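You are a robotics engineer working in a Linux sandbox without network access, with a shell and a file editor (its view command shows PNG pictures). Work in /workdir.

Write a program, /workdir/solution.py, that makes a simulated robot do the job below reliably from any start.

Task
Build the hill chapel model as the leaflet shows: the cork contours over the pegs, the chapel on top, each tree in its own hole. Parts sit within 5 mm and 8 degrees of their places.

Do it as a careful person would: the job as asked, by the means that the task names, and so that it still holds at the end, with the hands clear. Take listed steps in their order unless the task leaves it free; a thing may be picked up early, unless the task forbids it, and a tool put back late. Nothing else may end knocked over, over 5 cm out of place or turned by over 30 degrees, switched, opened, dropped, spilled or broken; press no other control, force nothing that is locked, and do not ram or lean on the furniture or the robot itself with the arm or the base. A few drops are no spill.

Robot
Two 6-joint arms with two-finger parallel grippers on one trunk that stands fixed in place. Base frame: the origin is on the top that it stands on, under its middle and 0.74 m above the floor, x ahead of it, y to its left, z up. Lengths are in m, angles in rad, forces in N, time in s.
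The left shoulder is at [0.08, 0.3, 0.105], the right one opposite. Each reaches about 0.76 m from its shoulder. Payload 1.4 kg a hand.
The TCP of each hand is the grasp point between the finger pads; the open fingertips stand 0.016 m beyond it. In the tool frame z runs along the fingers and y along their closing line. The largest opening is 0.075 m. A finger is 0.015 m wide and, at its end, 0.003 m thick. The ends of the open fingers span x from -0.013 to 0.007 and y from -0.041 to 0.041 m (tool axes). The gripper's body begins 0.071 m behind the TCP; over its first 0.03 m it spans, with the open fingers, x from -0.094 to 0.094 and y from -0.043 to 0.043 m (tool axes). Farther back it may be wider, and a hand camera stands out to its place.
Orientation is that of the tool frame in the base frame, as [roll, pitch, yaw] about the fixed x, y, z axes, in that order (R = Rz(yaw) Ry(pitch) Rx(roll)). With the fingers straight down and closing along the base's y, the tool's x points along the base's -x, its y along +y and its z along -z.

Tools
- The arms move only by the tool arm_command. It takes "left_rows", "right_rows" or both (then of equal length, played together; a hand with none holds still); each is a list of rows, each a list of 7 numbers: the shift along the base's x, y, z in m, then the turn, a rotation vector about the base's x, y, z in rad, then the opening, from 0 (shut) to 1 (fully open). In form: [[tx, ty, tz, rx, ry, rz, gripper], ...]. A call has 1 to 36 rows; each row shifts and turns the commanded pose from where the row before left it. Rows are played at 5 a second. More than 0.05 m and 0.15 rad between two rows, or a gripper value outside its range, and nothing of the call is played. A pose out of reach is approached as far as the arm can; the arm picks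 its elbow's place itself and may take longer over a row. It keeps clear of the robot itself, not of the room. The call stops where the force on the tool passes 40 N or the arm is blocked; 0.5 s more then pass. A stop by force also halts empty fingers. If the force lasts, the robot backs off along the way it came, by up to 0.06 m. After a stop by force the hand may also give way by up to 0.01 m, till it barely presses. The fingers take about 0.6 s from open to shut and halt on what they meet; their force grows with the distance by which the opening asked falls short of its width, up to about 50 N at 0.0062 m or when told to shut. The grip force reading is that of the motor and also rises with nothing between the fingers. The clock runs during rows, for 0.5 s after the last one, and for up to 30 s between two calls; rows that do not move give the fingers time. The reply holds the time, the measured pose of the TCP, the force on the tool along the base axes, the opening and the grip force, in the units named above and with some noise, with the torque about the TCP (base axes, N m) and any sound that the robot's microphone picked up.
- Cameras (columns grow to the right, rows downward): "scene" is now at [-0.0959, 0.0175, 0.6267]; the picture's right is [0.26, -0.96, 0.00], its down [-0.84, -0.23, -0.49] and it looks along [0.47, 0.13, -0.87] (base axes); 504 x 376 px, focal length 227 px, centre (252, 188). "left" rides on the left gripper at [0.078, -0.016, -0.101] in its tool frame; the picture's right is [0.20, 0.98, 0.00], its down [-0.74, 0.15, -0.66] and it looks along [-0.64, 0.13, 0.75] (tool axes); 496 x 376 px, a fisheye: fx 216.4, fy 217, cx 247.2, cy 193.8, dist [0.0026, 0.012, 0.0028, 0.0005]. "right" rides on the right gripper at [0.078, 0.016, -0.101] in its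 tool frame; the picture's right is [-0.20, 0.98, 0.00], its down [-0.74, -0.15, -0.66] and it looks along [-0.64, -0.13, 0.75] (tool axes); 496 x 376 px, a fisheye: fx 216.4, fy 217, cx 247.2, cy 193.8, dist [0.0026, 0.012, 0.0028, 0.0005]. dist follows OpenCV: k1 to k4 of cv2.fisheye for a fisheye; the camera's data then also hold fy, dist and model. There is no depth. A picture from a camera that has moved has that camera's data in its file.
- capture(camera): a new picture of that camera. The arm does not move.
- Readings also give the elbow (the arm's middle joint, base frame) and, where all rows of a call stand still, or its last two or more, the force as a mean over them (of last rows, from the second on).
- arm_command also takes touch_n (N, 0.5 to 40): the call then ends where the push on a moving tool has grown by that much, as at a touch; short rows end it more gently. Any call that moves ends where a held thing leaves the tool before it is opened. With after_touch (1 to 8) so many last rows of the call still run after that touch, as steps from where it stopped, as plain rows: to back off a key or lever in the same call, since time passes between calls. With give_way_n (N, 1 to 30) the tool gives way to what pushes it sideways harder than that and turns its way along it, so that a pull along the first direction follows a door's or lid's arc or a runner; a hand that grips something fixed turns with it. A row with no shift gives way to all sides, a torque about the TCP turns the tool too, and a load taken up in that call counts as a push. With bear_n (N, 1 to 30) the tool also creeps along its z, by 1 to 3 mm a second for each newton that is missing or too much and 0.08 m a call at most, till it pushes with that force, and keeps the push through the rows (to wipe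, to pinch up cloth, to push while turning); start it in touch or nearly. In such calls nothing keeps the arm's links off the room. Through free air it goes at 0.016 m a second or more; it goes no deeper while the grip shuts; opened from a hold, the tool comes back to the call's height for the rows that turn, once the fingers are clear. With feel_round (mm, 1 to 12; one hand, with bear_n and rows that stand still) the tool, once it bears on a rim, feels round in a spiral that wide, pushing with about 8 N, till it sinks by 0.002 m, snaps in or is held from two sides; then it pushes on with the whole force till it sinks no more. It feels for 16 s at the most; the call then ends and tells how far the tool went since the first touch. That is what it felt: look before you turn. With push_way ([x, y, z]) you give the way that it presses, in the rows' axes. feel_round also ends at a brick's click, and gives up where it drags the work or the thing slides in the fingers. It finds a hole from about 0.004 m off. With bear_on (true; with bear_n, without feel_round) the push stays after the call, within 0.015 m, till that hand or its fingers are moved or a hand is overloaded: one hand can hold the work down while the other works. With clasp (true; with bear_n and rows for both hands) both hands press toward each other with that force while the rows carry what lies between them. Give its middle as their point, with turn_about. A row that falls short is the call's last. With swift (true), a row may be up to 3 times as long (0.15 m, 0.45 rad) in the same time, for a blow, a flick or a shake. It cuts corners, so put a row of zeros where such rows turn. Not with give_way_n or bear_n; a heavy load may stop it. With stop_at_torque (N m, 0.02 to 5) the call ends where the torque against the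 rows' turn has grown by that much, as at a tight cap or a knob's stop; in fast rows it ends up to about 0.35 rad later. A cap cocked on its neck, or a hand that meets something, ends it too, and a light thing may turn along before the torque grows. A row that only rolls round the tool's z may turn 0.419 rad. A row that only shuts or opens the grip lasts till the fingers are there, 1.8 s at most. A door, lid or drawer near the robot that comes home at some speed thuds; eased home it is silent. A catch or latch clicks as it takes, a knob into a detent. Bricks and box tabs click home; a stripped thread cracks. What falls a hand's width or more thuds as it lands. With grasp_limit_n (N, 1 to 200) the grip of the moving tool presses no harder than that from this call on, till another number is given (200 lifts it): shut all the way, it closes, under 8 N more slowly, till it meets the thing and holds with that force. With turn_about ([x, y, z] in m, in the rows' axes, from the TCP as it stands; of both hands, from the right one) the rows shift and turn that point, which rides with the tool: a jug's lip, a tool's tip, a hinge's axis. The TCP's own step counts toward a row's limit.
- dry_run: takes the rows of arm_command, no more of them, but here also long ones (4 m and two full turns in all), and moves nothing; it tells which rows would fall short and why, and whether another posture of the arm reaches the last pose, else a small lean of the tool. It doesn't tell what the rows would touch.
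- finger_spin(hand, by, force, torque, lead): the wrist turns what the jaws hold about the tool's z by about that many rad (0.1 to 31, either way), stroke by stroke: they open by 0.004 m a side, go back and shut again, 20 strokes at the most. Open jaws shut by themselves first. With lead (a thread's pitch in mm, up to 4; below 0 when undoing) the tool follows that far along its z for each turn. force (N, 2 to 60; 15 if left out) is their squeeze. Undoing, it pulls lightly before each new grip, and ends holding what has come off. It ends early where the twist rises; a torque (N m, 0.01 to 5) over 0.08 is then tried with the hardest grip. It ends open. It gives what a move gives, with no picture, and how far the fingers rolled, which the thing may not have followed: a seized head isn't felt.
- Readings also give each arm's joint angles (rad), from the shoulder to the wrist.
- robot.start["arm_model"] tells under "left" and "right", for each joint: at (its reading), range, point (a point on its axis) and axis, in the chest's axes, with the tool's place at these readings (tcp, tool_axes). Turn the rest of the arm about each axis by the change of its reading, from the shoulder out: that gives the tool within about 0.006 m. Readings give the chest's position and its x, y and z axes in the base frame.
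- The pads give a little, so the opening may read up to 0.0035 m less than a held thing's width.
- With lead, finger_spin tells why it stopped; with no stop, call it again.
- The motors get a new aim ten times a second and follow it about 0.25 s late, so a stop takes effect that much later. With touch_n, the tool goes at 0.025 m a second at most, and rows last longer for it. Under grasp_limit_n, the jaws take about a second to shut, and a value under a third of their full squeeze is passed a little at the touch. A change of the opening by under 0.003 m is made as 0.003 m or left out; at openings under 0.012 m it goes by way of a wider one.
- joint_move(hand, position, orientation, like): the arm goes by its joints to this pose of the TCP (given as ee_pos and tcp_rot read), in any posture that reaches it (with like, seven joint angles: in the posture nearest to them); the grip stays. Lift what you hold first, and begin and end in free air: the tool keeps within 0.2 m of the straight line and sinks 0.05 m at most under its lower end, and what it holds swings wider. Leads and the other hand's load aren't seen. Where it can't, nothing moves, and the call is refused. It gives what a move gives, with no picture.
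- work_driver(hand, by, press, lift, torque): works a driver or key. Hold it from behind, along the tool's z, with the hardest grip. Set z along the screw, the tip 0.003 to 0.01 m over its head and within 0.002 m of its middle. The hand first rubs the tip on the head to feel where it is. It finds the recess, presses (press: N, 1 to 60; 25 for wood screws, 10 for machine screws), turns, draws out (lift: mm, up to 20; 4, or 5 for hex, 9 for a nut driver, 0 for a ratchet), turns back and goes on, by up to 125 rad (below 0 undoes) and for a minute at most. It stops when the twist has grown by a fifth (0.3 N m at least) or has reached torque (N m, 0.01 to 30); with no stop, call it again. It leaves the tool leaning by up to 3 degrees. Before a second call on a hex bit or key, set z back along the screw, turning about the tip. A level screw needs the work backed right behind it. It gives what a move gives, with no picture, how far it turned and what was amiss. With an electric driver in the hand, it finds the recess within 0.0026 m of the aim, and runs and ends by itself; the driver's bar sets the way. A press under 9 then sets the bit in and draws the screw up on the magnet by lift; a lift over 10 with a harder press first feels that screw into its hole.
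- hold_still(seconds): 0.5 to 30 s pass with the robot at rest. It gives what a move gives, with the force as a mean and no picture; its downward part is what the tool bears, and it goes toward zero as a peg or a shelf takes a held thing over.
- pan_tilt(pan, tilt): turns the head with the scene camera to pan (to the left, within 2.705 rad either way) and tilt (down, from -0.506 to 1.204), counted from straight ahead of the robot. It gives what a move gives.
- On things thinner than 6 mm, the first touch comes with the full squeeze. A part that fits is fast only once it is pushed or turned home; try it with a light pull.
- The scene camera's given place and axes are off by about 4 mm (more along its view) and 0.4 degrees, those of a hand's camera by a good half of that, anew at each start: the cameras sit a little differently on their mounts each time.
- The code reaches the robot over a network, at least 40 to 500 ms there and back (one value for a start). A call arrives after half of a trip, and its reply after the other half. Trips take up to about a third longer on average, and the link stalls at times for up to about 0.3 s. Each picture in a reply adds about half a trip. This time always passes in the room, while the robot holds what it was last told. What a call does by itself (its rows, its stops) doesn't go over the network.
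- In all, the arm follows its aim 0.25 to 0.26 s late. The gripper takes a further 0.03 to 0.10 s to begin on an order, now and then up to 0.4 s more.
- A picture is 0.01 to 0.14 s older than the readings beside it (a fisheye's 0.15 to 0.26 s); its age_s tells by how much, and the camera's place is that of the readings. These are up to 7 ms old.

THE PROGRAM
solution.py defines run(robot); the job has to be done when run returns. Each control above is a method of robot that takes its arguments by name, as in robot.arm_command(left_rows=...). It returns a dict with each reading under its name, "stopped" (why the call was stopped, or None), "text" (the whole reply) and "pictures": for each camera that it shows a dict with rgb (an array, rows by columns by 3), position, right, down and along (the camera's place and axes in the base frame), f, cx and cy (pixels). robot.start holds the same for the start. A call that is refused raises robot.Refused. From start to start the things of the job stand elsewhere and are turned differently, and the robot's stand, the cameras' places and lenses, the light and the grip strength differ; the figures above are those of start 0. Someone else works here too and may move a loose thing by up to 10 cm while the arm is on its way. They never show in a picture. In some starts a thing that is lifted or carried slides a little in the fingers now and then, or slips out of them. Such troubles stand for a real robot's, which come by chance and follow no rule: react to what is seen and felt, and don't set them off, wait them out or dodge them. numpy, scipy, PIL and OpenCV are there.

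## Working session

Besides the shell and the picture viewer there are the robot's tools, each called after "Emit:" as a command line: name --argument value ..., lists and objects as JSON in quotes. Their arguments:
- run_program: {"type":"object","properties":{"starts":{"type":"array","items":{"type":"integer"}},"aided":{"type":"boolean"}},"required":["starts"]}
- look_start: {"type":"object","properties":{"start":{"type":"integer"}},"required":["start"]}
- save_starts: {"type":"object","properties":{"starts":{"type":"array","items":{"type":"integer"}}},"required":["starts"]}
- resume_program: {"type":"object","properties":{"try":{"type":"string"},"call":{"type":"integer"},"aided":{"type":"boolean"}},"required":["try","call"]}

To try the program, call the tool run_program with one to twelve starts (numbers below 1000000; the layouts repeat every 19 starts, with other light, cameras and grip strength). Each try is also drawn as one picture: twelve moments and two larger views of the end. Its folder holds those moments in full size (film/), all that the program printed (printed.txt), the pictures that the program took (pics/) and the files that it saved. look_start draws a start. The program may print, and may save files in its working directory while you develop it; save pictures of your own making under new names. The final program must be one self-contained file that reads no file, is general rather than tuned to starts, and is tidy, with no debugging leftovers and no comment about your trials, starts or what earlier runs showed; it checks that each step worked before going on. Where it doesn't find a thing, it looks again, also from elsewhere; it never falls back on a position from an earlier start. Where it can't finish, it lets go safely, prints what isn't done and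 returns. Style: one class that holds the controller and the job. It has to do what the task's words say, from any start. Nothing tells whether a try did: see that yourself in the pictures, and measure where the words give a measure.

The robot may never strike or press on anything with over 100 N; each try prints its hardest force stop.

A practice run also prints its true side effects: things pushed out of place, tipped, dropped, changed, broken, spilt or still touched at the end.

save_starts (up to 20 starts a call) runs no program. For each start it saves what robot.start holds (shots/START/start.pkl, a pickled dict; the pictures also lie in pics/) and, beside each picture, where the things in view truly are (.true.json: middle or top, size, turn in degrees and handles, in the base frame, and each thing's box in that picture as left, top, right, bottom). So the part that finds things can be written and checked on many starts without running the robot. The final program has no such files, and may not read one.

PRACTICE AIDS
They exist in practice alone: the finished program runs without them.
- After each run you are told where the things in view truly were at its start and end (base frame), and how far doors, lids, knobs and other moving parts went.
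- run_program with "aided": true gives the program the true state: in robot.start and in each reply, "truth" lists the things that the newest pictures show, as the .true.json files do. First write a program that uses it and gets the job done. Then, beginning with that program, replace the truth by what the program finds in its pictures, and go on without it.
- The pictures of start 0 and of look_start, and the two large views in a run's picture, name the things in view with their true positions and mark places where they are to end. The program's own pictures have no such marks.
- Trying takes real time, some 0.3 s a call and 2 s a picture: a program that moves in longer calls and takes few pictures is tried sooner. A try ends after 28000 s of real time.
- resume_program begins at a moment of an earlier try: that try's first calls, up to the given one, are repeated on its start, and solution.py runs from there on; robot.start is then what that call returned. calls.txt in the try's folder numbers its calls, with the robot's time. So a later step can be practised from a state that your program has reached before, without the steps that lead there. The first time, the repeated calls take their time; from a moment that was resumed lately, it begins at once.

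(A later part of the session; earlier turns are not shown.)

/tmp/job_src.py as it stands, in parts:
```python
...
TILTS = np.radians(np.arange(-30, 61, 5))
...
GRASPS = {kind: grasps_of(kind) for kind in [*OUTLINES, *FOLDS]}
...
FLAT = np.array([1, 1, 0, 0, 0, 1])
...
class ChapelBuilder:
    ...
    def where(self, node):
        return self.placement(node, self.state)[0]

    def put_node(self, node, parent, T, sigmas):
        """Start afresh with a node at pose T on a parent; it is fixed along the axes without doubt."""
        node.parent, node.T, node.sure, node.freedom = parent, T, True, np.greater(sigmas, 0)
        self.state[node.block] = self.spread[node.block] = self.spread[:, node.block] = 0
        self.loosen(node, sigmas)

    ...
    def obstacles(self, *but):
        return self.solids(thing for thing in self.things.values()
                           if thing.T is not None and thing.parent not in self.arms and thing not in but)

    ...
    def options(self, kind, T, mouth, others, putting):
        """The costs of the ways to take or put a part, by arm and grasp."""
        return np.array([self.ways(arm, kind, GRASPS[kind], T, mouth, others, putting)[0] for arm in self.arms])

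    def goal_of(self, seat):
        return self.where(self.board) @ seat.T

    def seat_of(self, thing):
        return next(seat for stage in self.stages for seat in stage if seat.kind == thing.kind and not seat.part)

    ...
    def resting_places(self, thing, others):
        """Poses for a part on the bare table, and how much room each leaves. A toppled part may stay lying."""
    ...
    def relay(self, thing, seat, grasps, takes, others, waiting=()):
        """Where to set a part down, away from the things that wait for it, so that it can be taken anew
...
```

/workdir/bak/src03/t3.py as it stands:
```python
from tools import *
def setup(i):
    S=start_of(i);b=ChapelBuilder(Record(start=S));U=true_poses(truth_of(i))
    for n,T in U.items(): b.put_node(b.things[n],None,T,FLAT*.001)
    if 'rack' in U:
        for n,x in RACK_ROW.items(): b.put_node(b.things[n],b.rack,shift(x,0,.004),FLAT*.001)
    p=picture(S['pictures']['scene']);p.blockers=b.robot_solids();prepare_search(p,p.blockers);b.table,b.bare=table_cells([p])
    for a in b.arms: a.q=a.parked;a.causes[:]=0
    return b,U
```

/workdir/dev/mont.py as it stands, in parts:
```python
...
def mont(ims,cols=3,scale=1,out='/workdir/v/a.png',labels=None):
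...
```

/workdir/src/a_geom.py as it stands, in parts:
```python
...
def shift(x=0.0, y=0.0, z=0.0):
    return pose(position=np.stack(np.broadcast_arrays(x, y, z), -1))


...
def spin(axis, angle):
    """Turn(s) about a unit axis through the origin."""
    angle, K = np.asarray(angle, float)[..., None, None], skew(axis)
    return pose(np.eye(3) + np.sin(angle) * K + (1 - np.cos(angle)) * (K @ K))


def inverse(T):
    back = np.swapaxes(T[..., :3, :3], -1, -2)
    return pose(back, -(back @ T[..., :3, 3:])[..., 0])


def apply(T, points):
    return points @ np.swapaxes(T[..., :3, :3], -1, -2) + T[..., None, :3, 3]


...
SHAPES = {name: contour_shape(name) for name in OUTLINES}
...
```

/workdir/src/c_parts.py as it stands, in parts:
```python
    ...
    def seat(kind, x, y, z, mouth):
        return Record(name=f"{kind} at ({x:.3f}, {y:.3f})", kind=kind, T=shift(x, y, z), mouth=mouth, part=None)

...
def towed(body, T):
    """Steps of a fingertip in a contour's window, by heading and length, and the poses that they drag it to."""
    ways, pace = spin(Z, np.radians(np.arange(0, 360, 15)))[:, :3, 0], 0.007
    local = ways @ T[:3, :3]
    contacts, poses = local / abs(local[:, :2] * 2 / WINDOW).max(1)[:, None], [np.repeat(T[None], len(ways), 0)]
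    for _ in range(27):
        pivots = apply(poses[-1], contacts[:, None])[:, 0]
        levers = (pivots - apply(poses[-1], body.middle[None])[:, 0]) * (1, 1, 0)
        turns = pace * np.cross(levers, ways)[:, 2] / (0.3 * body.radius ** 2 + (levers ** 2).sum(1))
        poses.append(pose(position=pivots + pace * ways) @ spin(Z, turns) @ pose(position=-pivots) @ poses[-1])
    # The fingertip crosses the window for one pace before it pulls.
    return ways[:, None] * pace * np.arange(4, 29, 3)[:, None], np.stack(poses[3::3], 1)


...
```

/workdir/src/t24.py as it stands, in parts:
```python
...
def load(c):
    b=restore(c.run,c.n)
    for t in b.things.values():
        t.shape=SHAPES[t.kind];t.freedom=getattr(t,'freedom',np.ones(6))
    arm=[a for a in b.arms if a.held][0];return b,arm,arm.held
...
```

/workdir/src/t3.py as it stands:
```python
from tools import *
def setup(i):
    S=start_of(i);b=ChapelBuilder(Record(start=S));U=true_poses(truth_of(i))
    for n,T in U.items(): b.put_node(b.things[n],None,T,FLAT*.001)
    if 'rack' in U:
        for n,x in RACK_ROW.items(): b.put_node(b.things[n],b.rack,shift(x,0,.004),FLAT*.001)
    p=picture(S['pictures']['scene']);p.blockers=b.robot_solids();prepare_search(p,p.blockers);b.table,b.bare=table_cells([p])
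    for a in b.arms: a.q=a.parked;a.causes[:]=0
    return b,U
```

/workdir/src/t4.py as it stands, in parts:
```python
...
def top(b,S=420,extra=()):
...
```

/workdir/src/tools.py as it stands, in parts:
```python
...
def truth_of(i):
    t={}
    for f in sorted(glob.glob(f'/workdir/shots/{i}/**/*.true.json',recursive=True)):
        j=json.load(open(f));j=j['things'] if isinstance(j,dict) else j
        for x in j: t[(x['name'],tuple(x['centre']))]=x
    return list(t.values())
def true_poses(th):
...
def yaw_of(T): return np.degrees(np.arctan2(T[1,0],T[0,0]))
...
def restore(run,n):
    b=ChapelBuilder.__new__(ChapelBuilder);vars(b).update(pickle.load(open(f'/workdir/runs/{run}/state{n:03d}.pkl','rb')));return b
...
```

```bash
cd /workdir/src; grep -vE "settle|travel" /workdir/runs/016_start39/log.txt | sed -n '/mount largest/,$p' | cut -c1-150 | grep -E "plan|glide|search|drag|look" | sed -n 1,200p | awk '/TOW/{c++} c>=1 && c<=3' ; grep -E "plan|search largest" /workdir/runs/016_start39/log.txt | cut -c1-150
```

```text
 45    84   plan largest right TOW -58.7 -166.0 0.0 0.0 0.0 57.6
 47    91     look 0.86 largest 272/309 | upd -0.8 -2.5 0.1 0.2 0.1 0.0
 48    93     glide -1.7 1.2 -2.1 -0.1 0.4 0.3 F [-6. -1.  0.] open 0.0
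 49    93     look 0.83 baseboard 41/75 largest 277/307 | upd -1.7 -0.6 -0.9 0.1 -0.0 0.0
 52    97     glide 0.6 2.3 0.9 0.3 -0.5 0.2 F [1. 1. 2.] open 0.0
 56   102   glide 1.6 -2.0 -3.4 0.0 -0.1 -0.2 F [5. 1. 1.] open 0.0
 57   102   look 0.86 largest 279/314 birch 2 8/16 | upd 1.1 -1.4 -1.1 0.1 0.2 -0.1
 57   102   plan largest right TOW -58.7 -166.0 0.0 0.0 0.0 57.6
 59   105     look 0.86 largest 263/301 | upd -0.6 -2.4 0.1 0.2 0.0 -0.1
 60   107     glide -3.8 2.4 -5.7 -0.3 0.7 0.2 F [-8. -4.  0.] open 0.0
 61   107     look 0.87 baseboard 23/48 largest 294/317 | upd -1.3 -0.4 -0.6 -0.0 0.0 0.0
 63   110     glide -0.3 1.8 1.4 0.1 -0.3 0.0 F [2. 1. 0.] open 0.0
 65   112   drag right largest
 66   119     glide 6.0 5.3 5.5 0.9 -1.8 0.5 F [ 4.  1. -1.] open 0.0
 67   120     glide 1.8 -3.8 1.7 0.1 -0.1 -0.5 F [-1. -2.  0.] open 0.0
 67   120   drag -> None
 68   123   glide 3.0 -1.3 2.8 0.0 -0.5 -0.2 F [ 5. -0.  0.] open 0.0
 69   123     look 0.93 | upd 0.0 0.0 0.0 0.0 0.0 0.0
 70   123     look 0.86 | upd 0.3 -0.2 -1.0 -0.1 0.1 -0.0
 70   123     search largest 683.7 -211.6 0.0 0.0 0.0 10.9  [1 1 0 0 0 1] 3s
 70   123   plan largest right TOW -21.0 0.5 0.0 0.0 0.0 2.0
 72   136     look 0.86 baseboard 85/157 largest 336/358 | upd -0.1 -0.6 -0.8 0.2 -0.0 -0.1
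 73   138     glide 1.4 -1.0 -2.2 -0.4 0.2 -0.2 F [-8. -3. -0.] open 0.0
 74   138     look 0.89 baseboard 38/65 largest 379/408 | upd 0.9 1.3 -0.3 -0.1 0.1 0.0
 76   141     glide 1.5 -0.4 1.9 -0.2 -0.5 0.1 F [6. 2. 1.] open 0.0
 78   143   drag right largest
 79   146     glide 5.8 -0.8 6.0 0.1 -1.6 -0.2 F [7. 1. 0.] open 0.0
 80   147     glide 2.2 1.1 2.7 0.2 -0.7 0.2 F [-6. -1.  0.] open 0.0
 80   147   drag -> None
 81   149   glide 3.0 0.5 0.5 0.1 -0.4 0.0 F [ 6.  1. -1.] open 0.0
 82   149     look 0.94 | upd 0.0 -0.0 0.0 -0.0 0.0 0.0
 83   149     look 0.84 | upd 0.2 -0.2 -0.7 0.1 -0.0 0.0
 83   149     search largest 670.4 -211.5 0.0 0.0 0.0 11.1  [1 1 0 0 0 1] 4s
  3     5   search largest 724.7 -54.1 0.0 0.0 0.0 -4.8  [1 1 0 0 0 1] 1s
  9    22   plan small right at [-6.4 25.7 16.9] z [ 0.8  0.  -0.6] hard 1.9 spot [295.9 110. ]
 28    58   plan spire right at [-5.2  0.  18.9] z [ 0.5  0.  -0.9] hard 0.9 spot [ 624. -316.]
 45    84   plan largest right TOW -58.7 -166.0 0.0 0.0 0.0 57.6
 57   102   plan largest right TOW -58.7 -166.0 0.0 0.0 0.0 57.6
 70   123     search largest 683.7 -211.6 0.0 0.0 0.0 10.9  [1 1 0 0 0 1] 3s
 70   123   plan largest right TOW -21.0 0.5 0.0 0.0 0.0 2.0
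 83   149     search largest 670.4 -211.5 0.0 0.0 0.0 11.1  [1 1 0 0 0 1] 4s
 83   149   plan largest right TOW 20.3 -5.4 0.0 0.0 0.0 -0.2
 94   169     search largest 699.0 -213.9 0.0 0.0 0.0 10.2  [1 1 0 0 0 1] 4s
 94   169   plan largest right TOW 9.9 -64.3 0.0 0.0 0.0 26.1
104   187     search largest 716.4 -265.5 0.0 0.0 0.0 19.0  [1 1 0 0 0 1] 4s
104   187   plan largest right TOW 13.4 -16.4 0.0 0.0 0.0 6.8
115   207     search largest 732.7 -274.0 0.0 0.0 0.0 21.3  [1 1 0 0 0 1] 3s
115   207   plan largest right TOW -20.4 5.1 0.0 0.0 0.0 -1.1
127   225     search largest 721.6 -271.3 0.0 0.0 0.0 20.7  [1 1 0 0 0 1] 3s
127   225   plan largest right TOW 20.2 -5.9 0.0 0.0 0.0 1.8
137   242     search largest 744.0 -273.2 0.0 0.0 0.0 21.0  [1 1 0 0 0 1] 3s
137   242   plan largest right TOW -20.5 -4.9 0.0 0.0 0.0 2.6
148   260     search largest 729.1 -275.2 0.0 0.0 0.0 21.7  [1 1 0 0 0 1] 3s
148   260   plan largest right TOW -20.4 5.1 0.0 0.0 0.0 -1.1
158   282     search largest 718.3 -273.3 0.0 0.0 0.0 21.3  [1 1 0 0 0 1] 3s
158   282   plan largest right TOW 20.1 6.4 0.0 0.0 0.0 -4.1
168   303     search largest 742.2 -268.0 0.0 0.0 0.0 20.9  [1 1 0 0 0 1] 3s
168   303   plan largest right TOW -16.0 -13.8 0.0 0.0 0.0 5.8
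179   324     search largest 732.8 -277.4 0.0 0.0 0.0 22.7  [1 1 0 0 0 1] 3s
179   324   plan largest right TOW -20.4 5.1 0.0 0.0 0.0 -1.2
191   342     search largest 721.6 -276.1 0.0 0.0 0.0 22.7  [1 1 0 0 0 1] 3s
191   342   plan largest right TOW 17.5 11.8 0.0 0.0 0.0 -6.2
```

```bash
cd /workdir/src; export OMP_NUM_THREADS=1; grep -hE -A14 "TOW" /workdir/runs/016*/log.txt | grep -E "TOW|search" | cut -c1-100 | tail -12;  for s in 41 42 43 45 47 49 51 52 53 55 56; do grep -E "TOW|search (larg|med|small )" /workdir/runs/016_start$s/log.txt | grep -B5 -A1 TOW | cut -c1-90; done; ls /workdir/runs/016_start39/*.pkl; cat t4.py | head -40
```

```text
158   282   plan largest right TOW 20.1 6.4 0.0 0.0 0.0 -4.1
168   303   plan largest right TOW -16.0 -13.8 0.0 0.0 0.0 5.8
179   324   plan largest right TOW -20.4 5.1 0.0 0.0 0.0 -1.2
191   342   plan largest right TOW 17.5 11.8 0.0 0.0 0.0 -6.2
 83   146   plan small left TOW -16.5 13.4 0.0 0.0 0.0 -7.7
 81   134   plan small left TOW -73.2 107.0 0.0 0.0 0.0 -36.1
  9    21   plan largest left TOW 9.8 -64.2 0.0 0.0 0.0 24.2
108   167   plan small left TOW -98.8 84.2 0.0 0.0 0.0 -36.8
 77   125   plan small left TOW -103.1 22.8 0.0 0.0 0.0 -12.9
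  9    22   plan largest right TOW -56.7 89.2 0.0 0.0 0.0 -14.3
 20    45   plan largest left TOW -20.2 5.8 0.0 0.0 0.0 1.6
128   212   plan small right TOW -37.2 19.7 0.0 0.0 0.0 -5.4
  3     6   search largest 557.2 481.1 0.0 0.0 0.0 40.6  [1 1 0 0 0 1] 1s
  3     6   search large 121.7 105.0 0.0 0.0 0.0 77.4  [1 1 0 0 0 1] 1s
  3     6   search medium 208.9 -60.1 0.0 0.0 0.0 48.5  [1 1 0 0 0 1] 1s
  3     6   search small 640.5 260.1 0.0 0.0 0.0 34.8  [1 1 0 0 0 1] 1s
 18    40     search largest 524.1 443.4 0.0 0.0 0.0 42.5  [1 1 0 0 0 1] 3s
 83   146   plan small left TOW -16.5 13.4 0.0 0.0 0.0 -7.7
 94   169     search small 635.2 273.5 0.0 0.0 0.0 30.4  [1 1 0 0 0 1] 3s
  3     5   search largest 540.3 517.7 0.0 0.0 0.0 35.6  [1 1 0 0 0 1] 1s
  3     5   search large 116.1 136.6 0.0 0.0 0.0 29.4  [1 1 0 0 0 1] 1s
  3     5   search medium 250.5 10.9 0.0 0.0 0.0 40.6  [1 1 0 0 0 1] 1s
  3     5   search small 689.2 280.1 0.0 0.0 0.0 46.9  [1 1 0 0 0 1] 1s
 81   134   plan small left TOW -73.2 107.0 0.0 0.0 0.0 -36.1
 91   156     search small 633.9 383.1 0.0 0.0 0.0 38.2  [1 1 0 0 0 1] 3s
  3     5   search largest 523.8 520.4 0.0 0.0 0.0 39.3  [1 1 0 0 0 1] 1s
  3     5   search large 113.2 81.3 0.0 0.0 0.0 41.0  [1 1 0 0 0 1] 1s
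  3     5   search medium 209.3 -52.8 0.0 0.0 0.0 51.0  [1 1 0 0 0 1] 1s
  3     5   search small 664.8 342.2 0.0 0.0 0.0 67.0  [1 1 0 0 0 1] 1s
  9    21   plan largest left TOW 9.8 -64.2 0.0 0.0 0.0 24.2
 23    47     search largest 539.0 466.4 0.0 0.0 0.0 47.3  [1 1 0 0 0 1] 3s
 32    62     search small 664.9 341.5 0.0 0.0 0.0 66.6  [1 1 0 0 0 1] 2s
108   167   plan small left TOW -98.8 84.2 0.0 0.0 0.0 -36.8
121   193     search small 585.8 422.6 0.0 0.0 0.0 53.2  [1 1 0 0 0 1] 3s
  3     5   search largest 481.2 458.8 0.0 0.0 0.0 46.5  [1 1 0 0 0 1] 1s
  3     5   search large 121.7 72.1 0.0 0.0 0.0 41.6  [1 1 0 0 0 1] 1s
  3     5   search medium 215.1 -53.0 0.0 0.0 0.0 44.6  [1 1 0 0 0 1] 1s
  3     5   search small 692.8 309.1 0.0 0.0 0.0 35.8  [1 1 0 0 0 1] 1s
 77   125   plan small left TOW -103.1 22.8 0.0 0.0 0.0 -12.9
 89   150     search small 601.5 333.0 0.0 0.0 0.0 30.6  [1 1 0 0 0 1] 3s
  3     5   search largest 736.7 -66.9 0.0 0.0 0.0 1.4  [1 1 0 0 0 1] 1s
  3     5   search large 154.1 -1.7 0.0 0.0 0.0 37.5  [1 1 0 0 0 1] 1s
  3     5   search medium 171.6 -180.7 0.0 0.0 0.0 -0.2  [1 1 0 0 0 1] 1s
  3     5   search small 709.5 -303.1 0.0 0.0 0.0 7.7  [1 1 0 0 0 1] 1s
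  9    22   plan largest right TOW -56.7 89.2 0.0 0.0 0.0 -14.3
 20    45     search largest 688.6 21.2 0.0 0.0 0.0 -0.9  [1 1 0 0 0 1] 3s
 20    45   plan largest left TOW -20.2 5.8 0.0 0.0 0.0 1.6
 33    72     search largest 669.3 28.1 0.0 0.0 0.0 -0.6  [1 1 0 0 0 1] 3s
128   212   plan small right TOW -37.2 19.7 0.0 0.0 0.0 -5.4
141   236     search small 675.8 -285.0 0.0 0.0 0.0 10.3  [1 1 0 0 0 1] 3s
/workdir/runs/016_start39/log.pkl
/workdir/runs/016_start39/state009.pkl
/workdir/runs/016_start39/state021.pkl
/workdir/runs/016_start39/state038.pkl
/workdir/runs/016_start39/state068.pkl
/workdir/runs/016_start39/state081.pkl
/workdir/runs/016_start39/state092.pkl
/workdir/runs/016_start39/state102.pkl
/workdir/runs/016_start39/state113.pkl
/workdir/runs/016_start39/state125.pkl
/workdir/runs/016_start39/state135.pkl
/workdir/runs/016_start39/state146.pkl
/workdir/runs/016_start39/state156.pkl
/workdir/runs/016_start39/state166.pkl
/workdir/runs/016_start39/state177.pkl
/workdir/runs/016_start39/state189.pkl
from t3 import *
def top(b,S=420,extra=()):
    im=np.full((int(1.0*S),int(1.3*S),3),255,np.uint8)
    px=lambda P:np.c_[(0.8-P[:,1])*S,(0.9-P[:,0])*S].astype(np.int32)
    for m,c in((b.table,(240,240,240)),(b.bare,(220,240,220))):
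        for u in px(GRID[m]): cv2.circle(im,tuple(map(int,u)),1,c,-1)
    for a in b.arms:
        c=px(b.where(a.parent)[None,:3,3])[0]
        for r in (.05,.2,.5,.65): cv2.circle(im,tuple(map(int,c)),int(r*S),(200,200,200),1)
    for s in b.solids(b.sure_things())+[Record(shape=STAND,T=np.eye(4))]+list(extra):
        for p in s.shape.pieces:
            for q in (p,*p.holes):
                cv2.polylines(im,[cv2.convexHull(px(apply(s.T,q.rings.reshape(-1,3))))],True,getattr(s,'col',(0,0,0)),1)
    return im
if __name__=='__main__':
    ims=[]
    for i in map(int,sys.argv[2:]):
        b,U=setup(i);im=top(b);cv2.putText(im,str(i),(5,20),0,.7,(0,0,255));ims.append(im)
        print(i,{n:(T[:2,3].round(3).tolist(),round(yaw_of(T))) for n,T in U.items() if ' ' not in n})
    mont(ims,3,1,f'/workdir/v/{sys.argv[1]}.png')
```

```bash
cd /workdir/src; export OMP_NUM_THREADS=1; sed -i 's/(0.3 \* body.radius \*\* 2 + (levers/(1.1 * body.radius ** 2 + (levers/' c_parts.py; cat > t31.py <<'E'
from t4 import *
def rest(run,n):
    b=restore(run,n)
    for t in b.things.values(): t.shape=SHAPES[t.kind]
    return b
if __name__=='__main__':
  ims=[]
  for n in (9,38,81,102,166):
    b=rest('016_start39',n);t=b.things['largest'];t.sure=True;seat=b.seat_of(t)
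    im=top(b);cv2.putText(im,str(n),(5,20),0,.7,(0,0,255));ims.append(im)
    takes=b.takes(t);puts=b.options(t.kind,b.goal_of(seat),seat.mouth,b.obstacles(t),True)
    print(n,b.where(t)[:2,3],'takes',takes.min(1),'puts',puts.min(1),'both',(takes+puts).min(1))
  b=rest('016_start43',int(sorted(glob.glob('/workdir/runs/016_start43/state*'))[-1][-7:-4]));ims.append(top(b))
  mont(ims,3,1,'/workdir/v/c32.png')
E
python3 t31.py
```

```text
9 [ 0.7249 -0.0538] takes [inf inf] puts [1.1083 1.1354] both [inf inf]
38 [ 0.725  -0.0537] takes [inf inf] puts [1.1086 1.1345] both [inf inf]
81 [ 0.6627 -0.211 ] takes [   inf 1.1027] puts [1.1163 1.1209] both [ inf 2.83]
102 [ 0.7087 -0.2783] takes [   inf 1.5991] puts [1.112  1.1274] both [inf inf]
166 [ 0.7386 -0.2668] takes [   inf 2.0747] puts [1.1116 1.1284] both [inf inf]
```

View /workdir/v/c32.png

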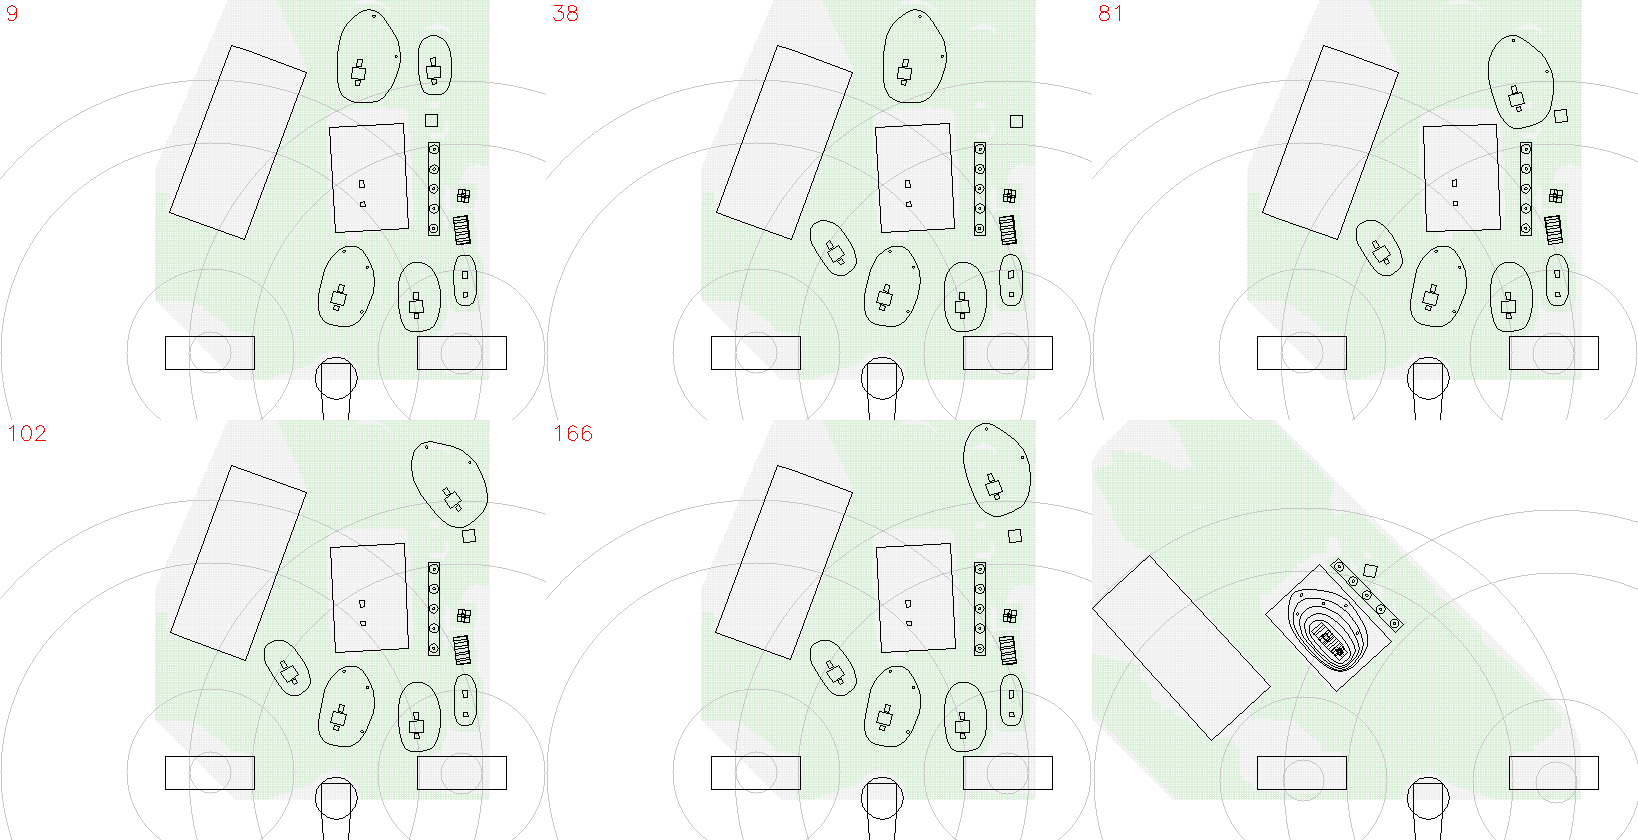

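```bash
cd /workdir/src; export OMP_NUM_THREADS=1; cat > t32.py <<'E'
from t31 import *
np.set_printoptions(precision=1,linewidth=220)
b=rest('016_start39',81);t=b.things['largest'];seat=b.seat_of(t)
n=len(TILTS);print(np.degrees(TILTS))
puts=b.options(t.kind,b.goal_of(seat),seat.mouth,b.obstacles(t),True)
print(GRASPS['largest'].width[::n]*1e3)
print('puts R');print(puts[1].reshape(-1,n));print('puts L');print(puts[0].reshape(-1,n))
for x,y,a in((683.7,-211.6,10.9),(670.4,-211.5,11.1),(716,-265,19),(732.8,-277.4,22.7)):
    b.put_node(t,None,shift(x/1e3,y/1e3)@spin(Z,np.radians(a)),FLAT*.001)
    takes=b.takes(t);print(x,y,a);print(takes[1].reshape(-1,n)[np.isfinite(takes[1].reshape(-1,n)).any(1)],np.flatnonzero(np.isfinite(takes[1].reshape(-1,n)).any(1)))
    print('relay',b.relay(t,seat,GRASPS[t.kind],takes,b.obstacles(t))[0],len(b.resting_places(t,b.obstacles(t))[0]))
E
python3 t32.py
```

```text
[-30. -25. -20. -15. -10.  -5.   0.   5.  10.  15.  20.  25.  30.  35.  40.  45.  50.  55.  60.]
[35.8 35.8 75.8 75.8 55.4 55.4]
puts R
[[inf inf inf inf inf inf inf inf inf inf 2.4 1.3 1.1 1.3 inf inf inf inf inf]
 [inf inf inf inf inf inf inf inf inf inf inf inf inf inf inf inf inf inf inf]
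 [inf inf inf inf inf inf inf inf inf inf inf inf inf inf inf inf inf inf inf]
 [inf inf inf inf inf inf inf inf inf inf inf inf inf inf inf inf inf inf inf]
 [inf inf inf inf inf inf inf inf inf inf 1.7 1.2 1.1 1.2 1.3 1.5 1.7 2.1 2.6]
 [inf inf 2.  1.9 2.3 inf inf inf inf inf inf inf inf inf inf inf inf inf inf]]
puts L
[[inf inf inf inf inf inf inf inf inf inf inf inf 2.  1.7 inf inf inf inf inf]
 [inf inf inf inf inf inf inf inf inf inf inf inf inf inf inf inf inf inf inf]
 [inf inf inf inf inf inf inf inf inf inf inf inf inf inf inf inf inf inf inf]
 [inf inf inf inf inf inf inf inf inf inf inf inf inf inf inf inf inf inf inf]
 [inf inf inf inf inf inf inf inf inf inf inf inf inf inf inf inf inf inf inf]
 [inf inf inf inf inf inf inf inf inf inf inf inf 1.5 1.2 1.1 1.2 1.4 1.6 1.9]]
683.7 -211.6 10.9
[] []
relay inf 56
670.4 -211.5 11.1
[] []
relay inf 56
716 -265 19
[] []
relay inf 56
732.8 -277.4 22.7
[[inf inf inf inf inf inf inf inf inf inf inf inf inf inf inf inf 1.9 inf inf]] [0]
relay inf 56
```

```bash
cd /workdir/src; export OMP_NUM_THREADS=1; ls /workdir/shots; cat t20.py t3.py; python3 - <<'E'
from tools import *
for s in (39,43,47):
    L=pickle.load(open(f'/workdir/runs/016_start{s}/log.pkl','rb'));U=true_poses(L[0][2]['truth']+L[3][2].get('truth',[]));V=true_poses(truth_of(s%19))
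    print(s,{n:(((U[n]-V[n])[:2,3]*1e3).round().tolist(),round(yaw_of(U[n])-yaw_of(V[n]))) for n in U if n in V and ' ' not in n})
E
```

```text
0
1
10
11
12
13
14
15
16
17
18
2
3
4
5
6
7
8
9
from t4 import *
def full(b):
    m=b.bare.copy();pts=[np.argwhere(b.table)]
    for t in b.sure_things():
        flat=apply(b.where(t),t.shape.corners);pts.append(np.c_[cells_at(flat)])
    b.table=cv2.dilate(cv2.fillConvexPoly(np.zeros(m.shape,np.uint8),cv2.convexHull(np.int32(np.vstack(pts)[:,::-1])),1),np.ones((5,5)))>0
    for t in b.sure_things():
        if t.kind in GRASPS:
            flat=apply(b.where(t),t.shape.corners);f=cv2.fillConvexPoly(np.zeros(m.shape,np.uint8),cv2.convexHull(np.int32(np.c_[cells_at(flat)[::-1]])),1);m|=b.table&(cv2.dilate(f,np.ones((9,9)))>0)
    b.bare=m
def through(b,ims,label):
    line=[]
    def do(m):
        t=m.thing;T=b.where(t)
        if m.tow:
            U=T@m.tow.end;q=b.readings_for(m.arm,np.array([T@m.grasp.T[0],T@m.tow.tool]));line.append('TOW %s %s %s turn %.0f q %s'%(t.name,m.arm.name,(U-T)[:2,3].round(3),yaw_of(m.tow.end),(q*57.3).round().astype(int).tolist()))
            ex=[Record(shape=t.shape,T=U,col=(0,0,255))]+[Record(shape=s.shape,T=s.T,col=(255,0,0)) for k in q for s in b.arm_solids(m.arm,k,0)[:3]]
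            im=top(b,extra=ex);cv2.putText(im,label,(5,20),0,.7,(0,0,255));ims.append(im);b.put_node(t,None,U,FLAT*.001)
        elif m.spot is not None: line.append('%s>%s(%.1f)'%(t.name,m.spot[:2,3].round(2),m.hardship));b.put_node(t,None,m.spot,FLAT*.001)
        else: b.put_node(t,b.board,m.seat.T,SNUG);m.seat.part=t
    for _ in range(3):
        m=b.foresee()
        if m: line.append('early');do(m)
    for st in b.stages[:-1]:
        for _ in st:
            t,seat=b.choose([s for s in st if not s.part])
            for k in range(7):
                t0=time.time();m=b.plan(t,seat)
                if time.time()-t0>8: line.append('%.0fs'%(time.time()-t0))
                if m is None: line.append(t.name+' NOPLAN');break
                do(m)
                if seat.part: break
            b.put_node(t,b.board,seat.T,SNUG);seat.part=t
    return line
if __name__=='__main__':
  ims=[]
  for i in map(int,sys.argv[2:]):
    b,U=setup(i);full(b);t0=time.time()
    print(i,' | '.join(through(b,ims,str(i))),'%.0fs'%(time.time()-t0),flush=True)
  if ims: mont(ims,3,1,f'/workdir/v/{sys.argv[1]}.png')
from tools import *
def setup(i):
    S=start_of(i);b=ChapelBuilder(Record(start=S));U=true_poses(truth_of(i))
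    for n,T in U.items(): b.put_node(b.things[n],None,T,FLAT*.001)
    if 'rack' in U:
        for n,x in RACK_ROW.items(): b.put_node(b.things[n],b.rack,shift(x,0,.004),FLAT*.001)
    p=picture(S['pictures']['scene']);p.blockers=b.robot_solids();prepare_search(p,p.blockers);b.table,b.bare=table_cells([p])
    for a in b.arms: a.q=a.parked;a.causes[:]=0
    return b,U
39 {'baseboard': ([0.0, 0.0], 0), 'largest': ([0.0, 0.0], 0), 'large': ([0.0, 0.0], 0), 'medium': ([0.0, 0.0], 0), 'small': ([0.0, 0.0], 0), 'smallest': ([0.0, 0.0], 0), 'nave': ([0.0, 0.0], 0), 'tower': ([0.0, 0.0], 0), 'spire': ([0.0, 0.0], 0), 'leaflet': ([0.0, 0.0], 0)}
43 {'baseboard': ([0.0, 0.0], 0), 'largest': ([0.0, 0.0], 0), 'large': ([0.0, 0.0], 0), 'medium': ([0.0, 0.0], 0), 'small': ([0.0, 0.0], 0), 'smallest': ([0.0, 0.0], 0), 'nave': ([0.0, 0.0], 0), 'tower': ([0.0, 0.0], 0), 'spire': ([0.0, 0.0], 0), 'leaflet': ([0.0, 0.0], 0)}
47 {'baseboard': ([0.0, 0.0], 0), 'largest': ([0.0, 0.0], 0), 'large': ([0.0, 0.0], 0), 'medium': ([0.0, 0.0], 0), 'small': ([0.0, 0.0], 0), 'smallest': ([0.0, 0.0], 0), 'nave': ([0.0, 0.0], 0), 'tower': ([0.0, 0.0], 0), 'spire': ([0.0, 0.0], 0), 'leaflet': ([0.0, 0.0], 0)}
```

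```bash
cd /workdir/src; export OMP_NUM_THREADS=1; cat > t33.py <<'E'
from t4 import *
ims=[]
for i in range(19):
    b,U=setup(i);im=top(b,300);cv2.putText(im,str(i),(5,20),0,.7,(0,0,255));ims.append(im)
    B=U['baseboard'];print(i,'board',(B[:2,3]*1e3).round(),round(yaw_of(B)),' '.join('%s(%d,%d,%d)'%(n[:7],*(apply(inverse(B)@T,SHAPES[n].middle[None])[0,:2]*1e3),yaw_of(inverse(B)@T)) for n,T in U.items() if ' ' not in n and n!='baseboard'))
mont(ims,5,1,'/workdir/v/c33.png')
E
python3 t33.py
```

```text
0 board [368. 253.] 41 largest(295,45,4) large(-235,52,1) medium(-254,-121,-6) small(269,-111,11) smalles(-295,-249,-6) nave(-40,-219,2) tower(69,-231,11) spire(156,-222,-20) leaflet(150,284,-10) rack(21,-152,3)
1 board [435. -65.] 3 largest(325,-31,-8) large(-217,46,-16) medium(-249,-124,-2) small(298,-187,0) smalles(-214,-235,-1) nave(-95,-232,3) tower(-14,-240,-8) spire(166,-173,-2) leaflet(135,286,-22) rack(5,-170,-3)
2 board [339. 238.] 55 largest(327,-62,0) large(-233,105,-11) medium(-216,-45,-20) small(263,-238,21) smalles(-191,-196,2) nave(-63,-246,-11) tower(31,-237,-17) spire(123,-268,12) leaflet(256,257,-33) rack(12,-168,-10)
3 board [375. 245.] 51 largest(341,-29,-11) large(-229,107,26) medium(-316,-74,-3) small(198,-213,-16) smalles(-312,-195,-6) nave(-127,-198,-14) tower(-59,-212,-13) spire(54,-228,3) leaflet(297,227,-16) rack(-3,-143,-6)
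4 board [359. 251.] 57 largest(349,-31,-26) large(-208,76,-17) medium(-283,-62,-18) small(273,-252,-5) smalles(-316,-181,-13) nave(-116,-206,-37) tower(8,-226,-14) spire(92,-286,-12) leaflet(317,213,-18) rack(-15,-158,-12)
5 board [365. 231.] 43 largest(339,46,-4) large(-245,76,0) medium(-237,-86,8) small(353,-133,27) smalles(-243,-219,15) nave(-111,-231,11) tower(185,-213,-4) spire(71,-183,37) leaflet(235,267,0) rack(33,-138,1)
6 board [334. 235.] 48 largest(395,-10,20) large(-213,77,-13) medium(-236,-102,1) small(309,-219,9) smalles(-281,-234,-5) nave(-20,-253,-20) tower(54,-235,-22) spire(183,-212,-9) leaflet(193,307,-17) rack(38,-166,-3)
7 board [365. 244.] 43 largest(362,42,-8) large(-228,22,6) medium(-256,-123,-1) small(270,-162,29) smalles(-205,-237,-4) nave(-67,-229,-16) tower(70,-213,17) spire(122,-241,-17) leaflet(261,308,-17) rack(24,-148,1)
8 board [354. 245.] 38 largest(310,36,6) large(-225,27,13) medium(-226,-126,10) small(295,-153,13) smalles(-217,-245,0) nave(-99,-252,44) tower(-28,-217,33) spire(102,-238,30) leaflet(276,285,-7) rack(45,-153,6)
9 board [364. 265.] 46 largest(344,21,-10) large(-234,69,-16) medium(-236,-101,-5) small(256,-224,1) smalles(-292,-228,18) nave(-58,-247,-31) tower(144,-150,13) spire(69,-243,0) leaflet(204,274,-2) rack(1,-165,-1)
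10 board [329. 235.] 51 largest(304,-45,-6) large(-217,46,-16) medium(-205,-107,-7) small(275,-238,13) smalles(-231,-209,-5) nave(-123,-240,-7) tower(-11,-239,-12) spire(43,-266,-13) leaflet(326,211,-12) rack(32,-172,-6)
11 board [331. 230.] 41 largest(363,65,-2) large(-236,10,0) medium(-259,-142,9) small(330,-133,25) smalles(-146,-255,6) nave(-11,-233,27) tower(215,-153,1) spire(163,-200,27) leaflet(295,281,1) rack(64,-159,3)
12 board [363. 250.] 60 largest(342,-44,-16) large(-231,119,-33) medium(-260,-42,-17) small(234,-201,-46) smalles(-331,-129,-12) nave(-113,-228,-10) tower(-37,-227,-21) spire(73,-245,-4) leaflet(287,239,-37) rack(-24,-153,-15)
13 board [333. 225.] 50 largest(320,3,-3) large(-215,37,-8) medium(-258,-105,-6) small(318,-239,-14) smalles(-207,-222,0) nave(-53,-234,-26) tower(61,-228,-20) spire(131,-242,-15) leaflet(293,276,-28) rack(41,-162,-5)
14 board [423. -86.] 0 largest(349,-1,1) large(-236,91,37) medium(-229,-102,0) small(296,-217,8) smalles(-240,-210,12) nave(-55,-217,-7) tower(161,-217,4) spire(200,-92,8) leaflet(300,277,-11) rack(26,-149,0)
15 board [337. 237.] 46 largest(370,7,-7) large(-233,59,18) medium(-223,-119,0) small(289,-209,29) smalles(-179,-220,3) nave(-47,-239,-20) tower(84,-265,-4) spire(133,-258,3) leaflet(306,236,-10) rack(40,-165,-1)
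16 board [353. 227.] 43 largest(298,13,-3) large(-236,92,-4) medium(-213,-69,15) small(241,-187,8) smalles(-264,-223,-1) nave(-70,-231,25) tower(38,-207,-17) spire(129,-224,23) leaflet(306,272,-13) rack(45,-143,1)
17 board [361. 243.] 59 largest(332,-37,-28) large(-228,133,-45) medium(-250,-62,-12) small(172,-247,1) smalles(-270,-172,-15) nave(-151,-180,-15) tower(-9,-238,-41) spire(50,-266,0) leaflet(297,267,-27) rack(-14,-152,-14)
18 board [366. 246.] 54 largest(346,34,-15) large(-224,130,-28) medium(-261,-66,-10) small(274,-172,18) smalles(-323,-155,-10) nave(-115,-212,-24) tower(126,-176,-16) spire(63,-251,-24) leaflet(308,247,-9) rack(-6,-150,-9)
```

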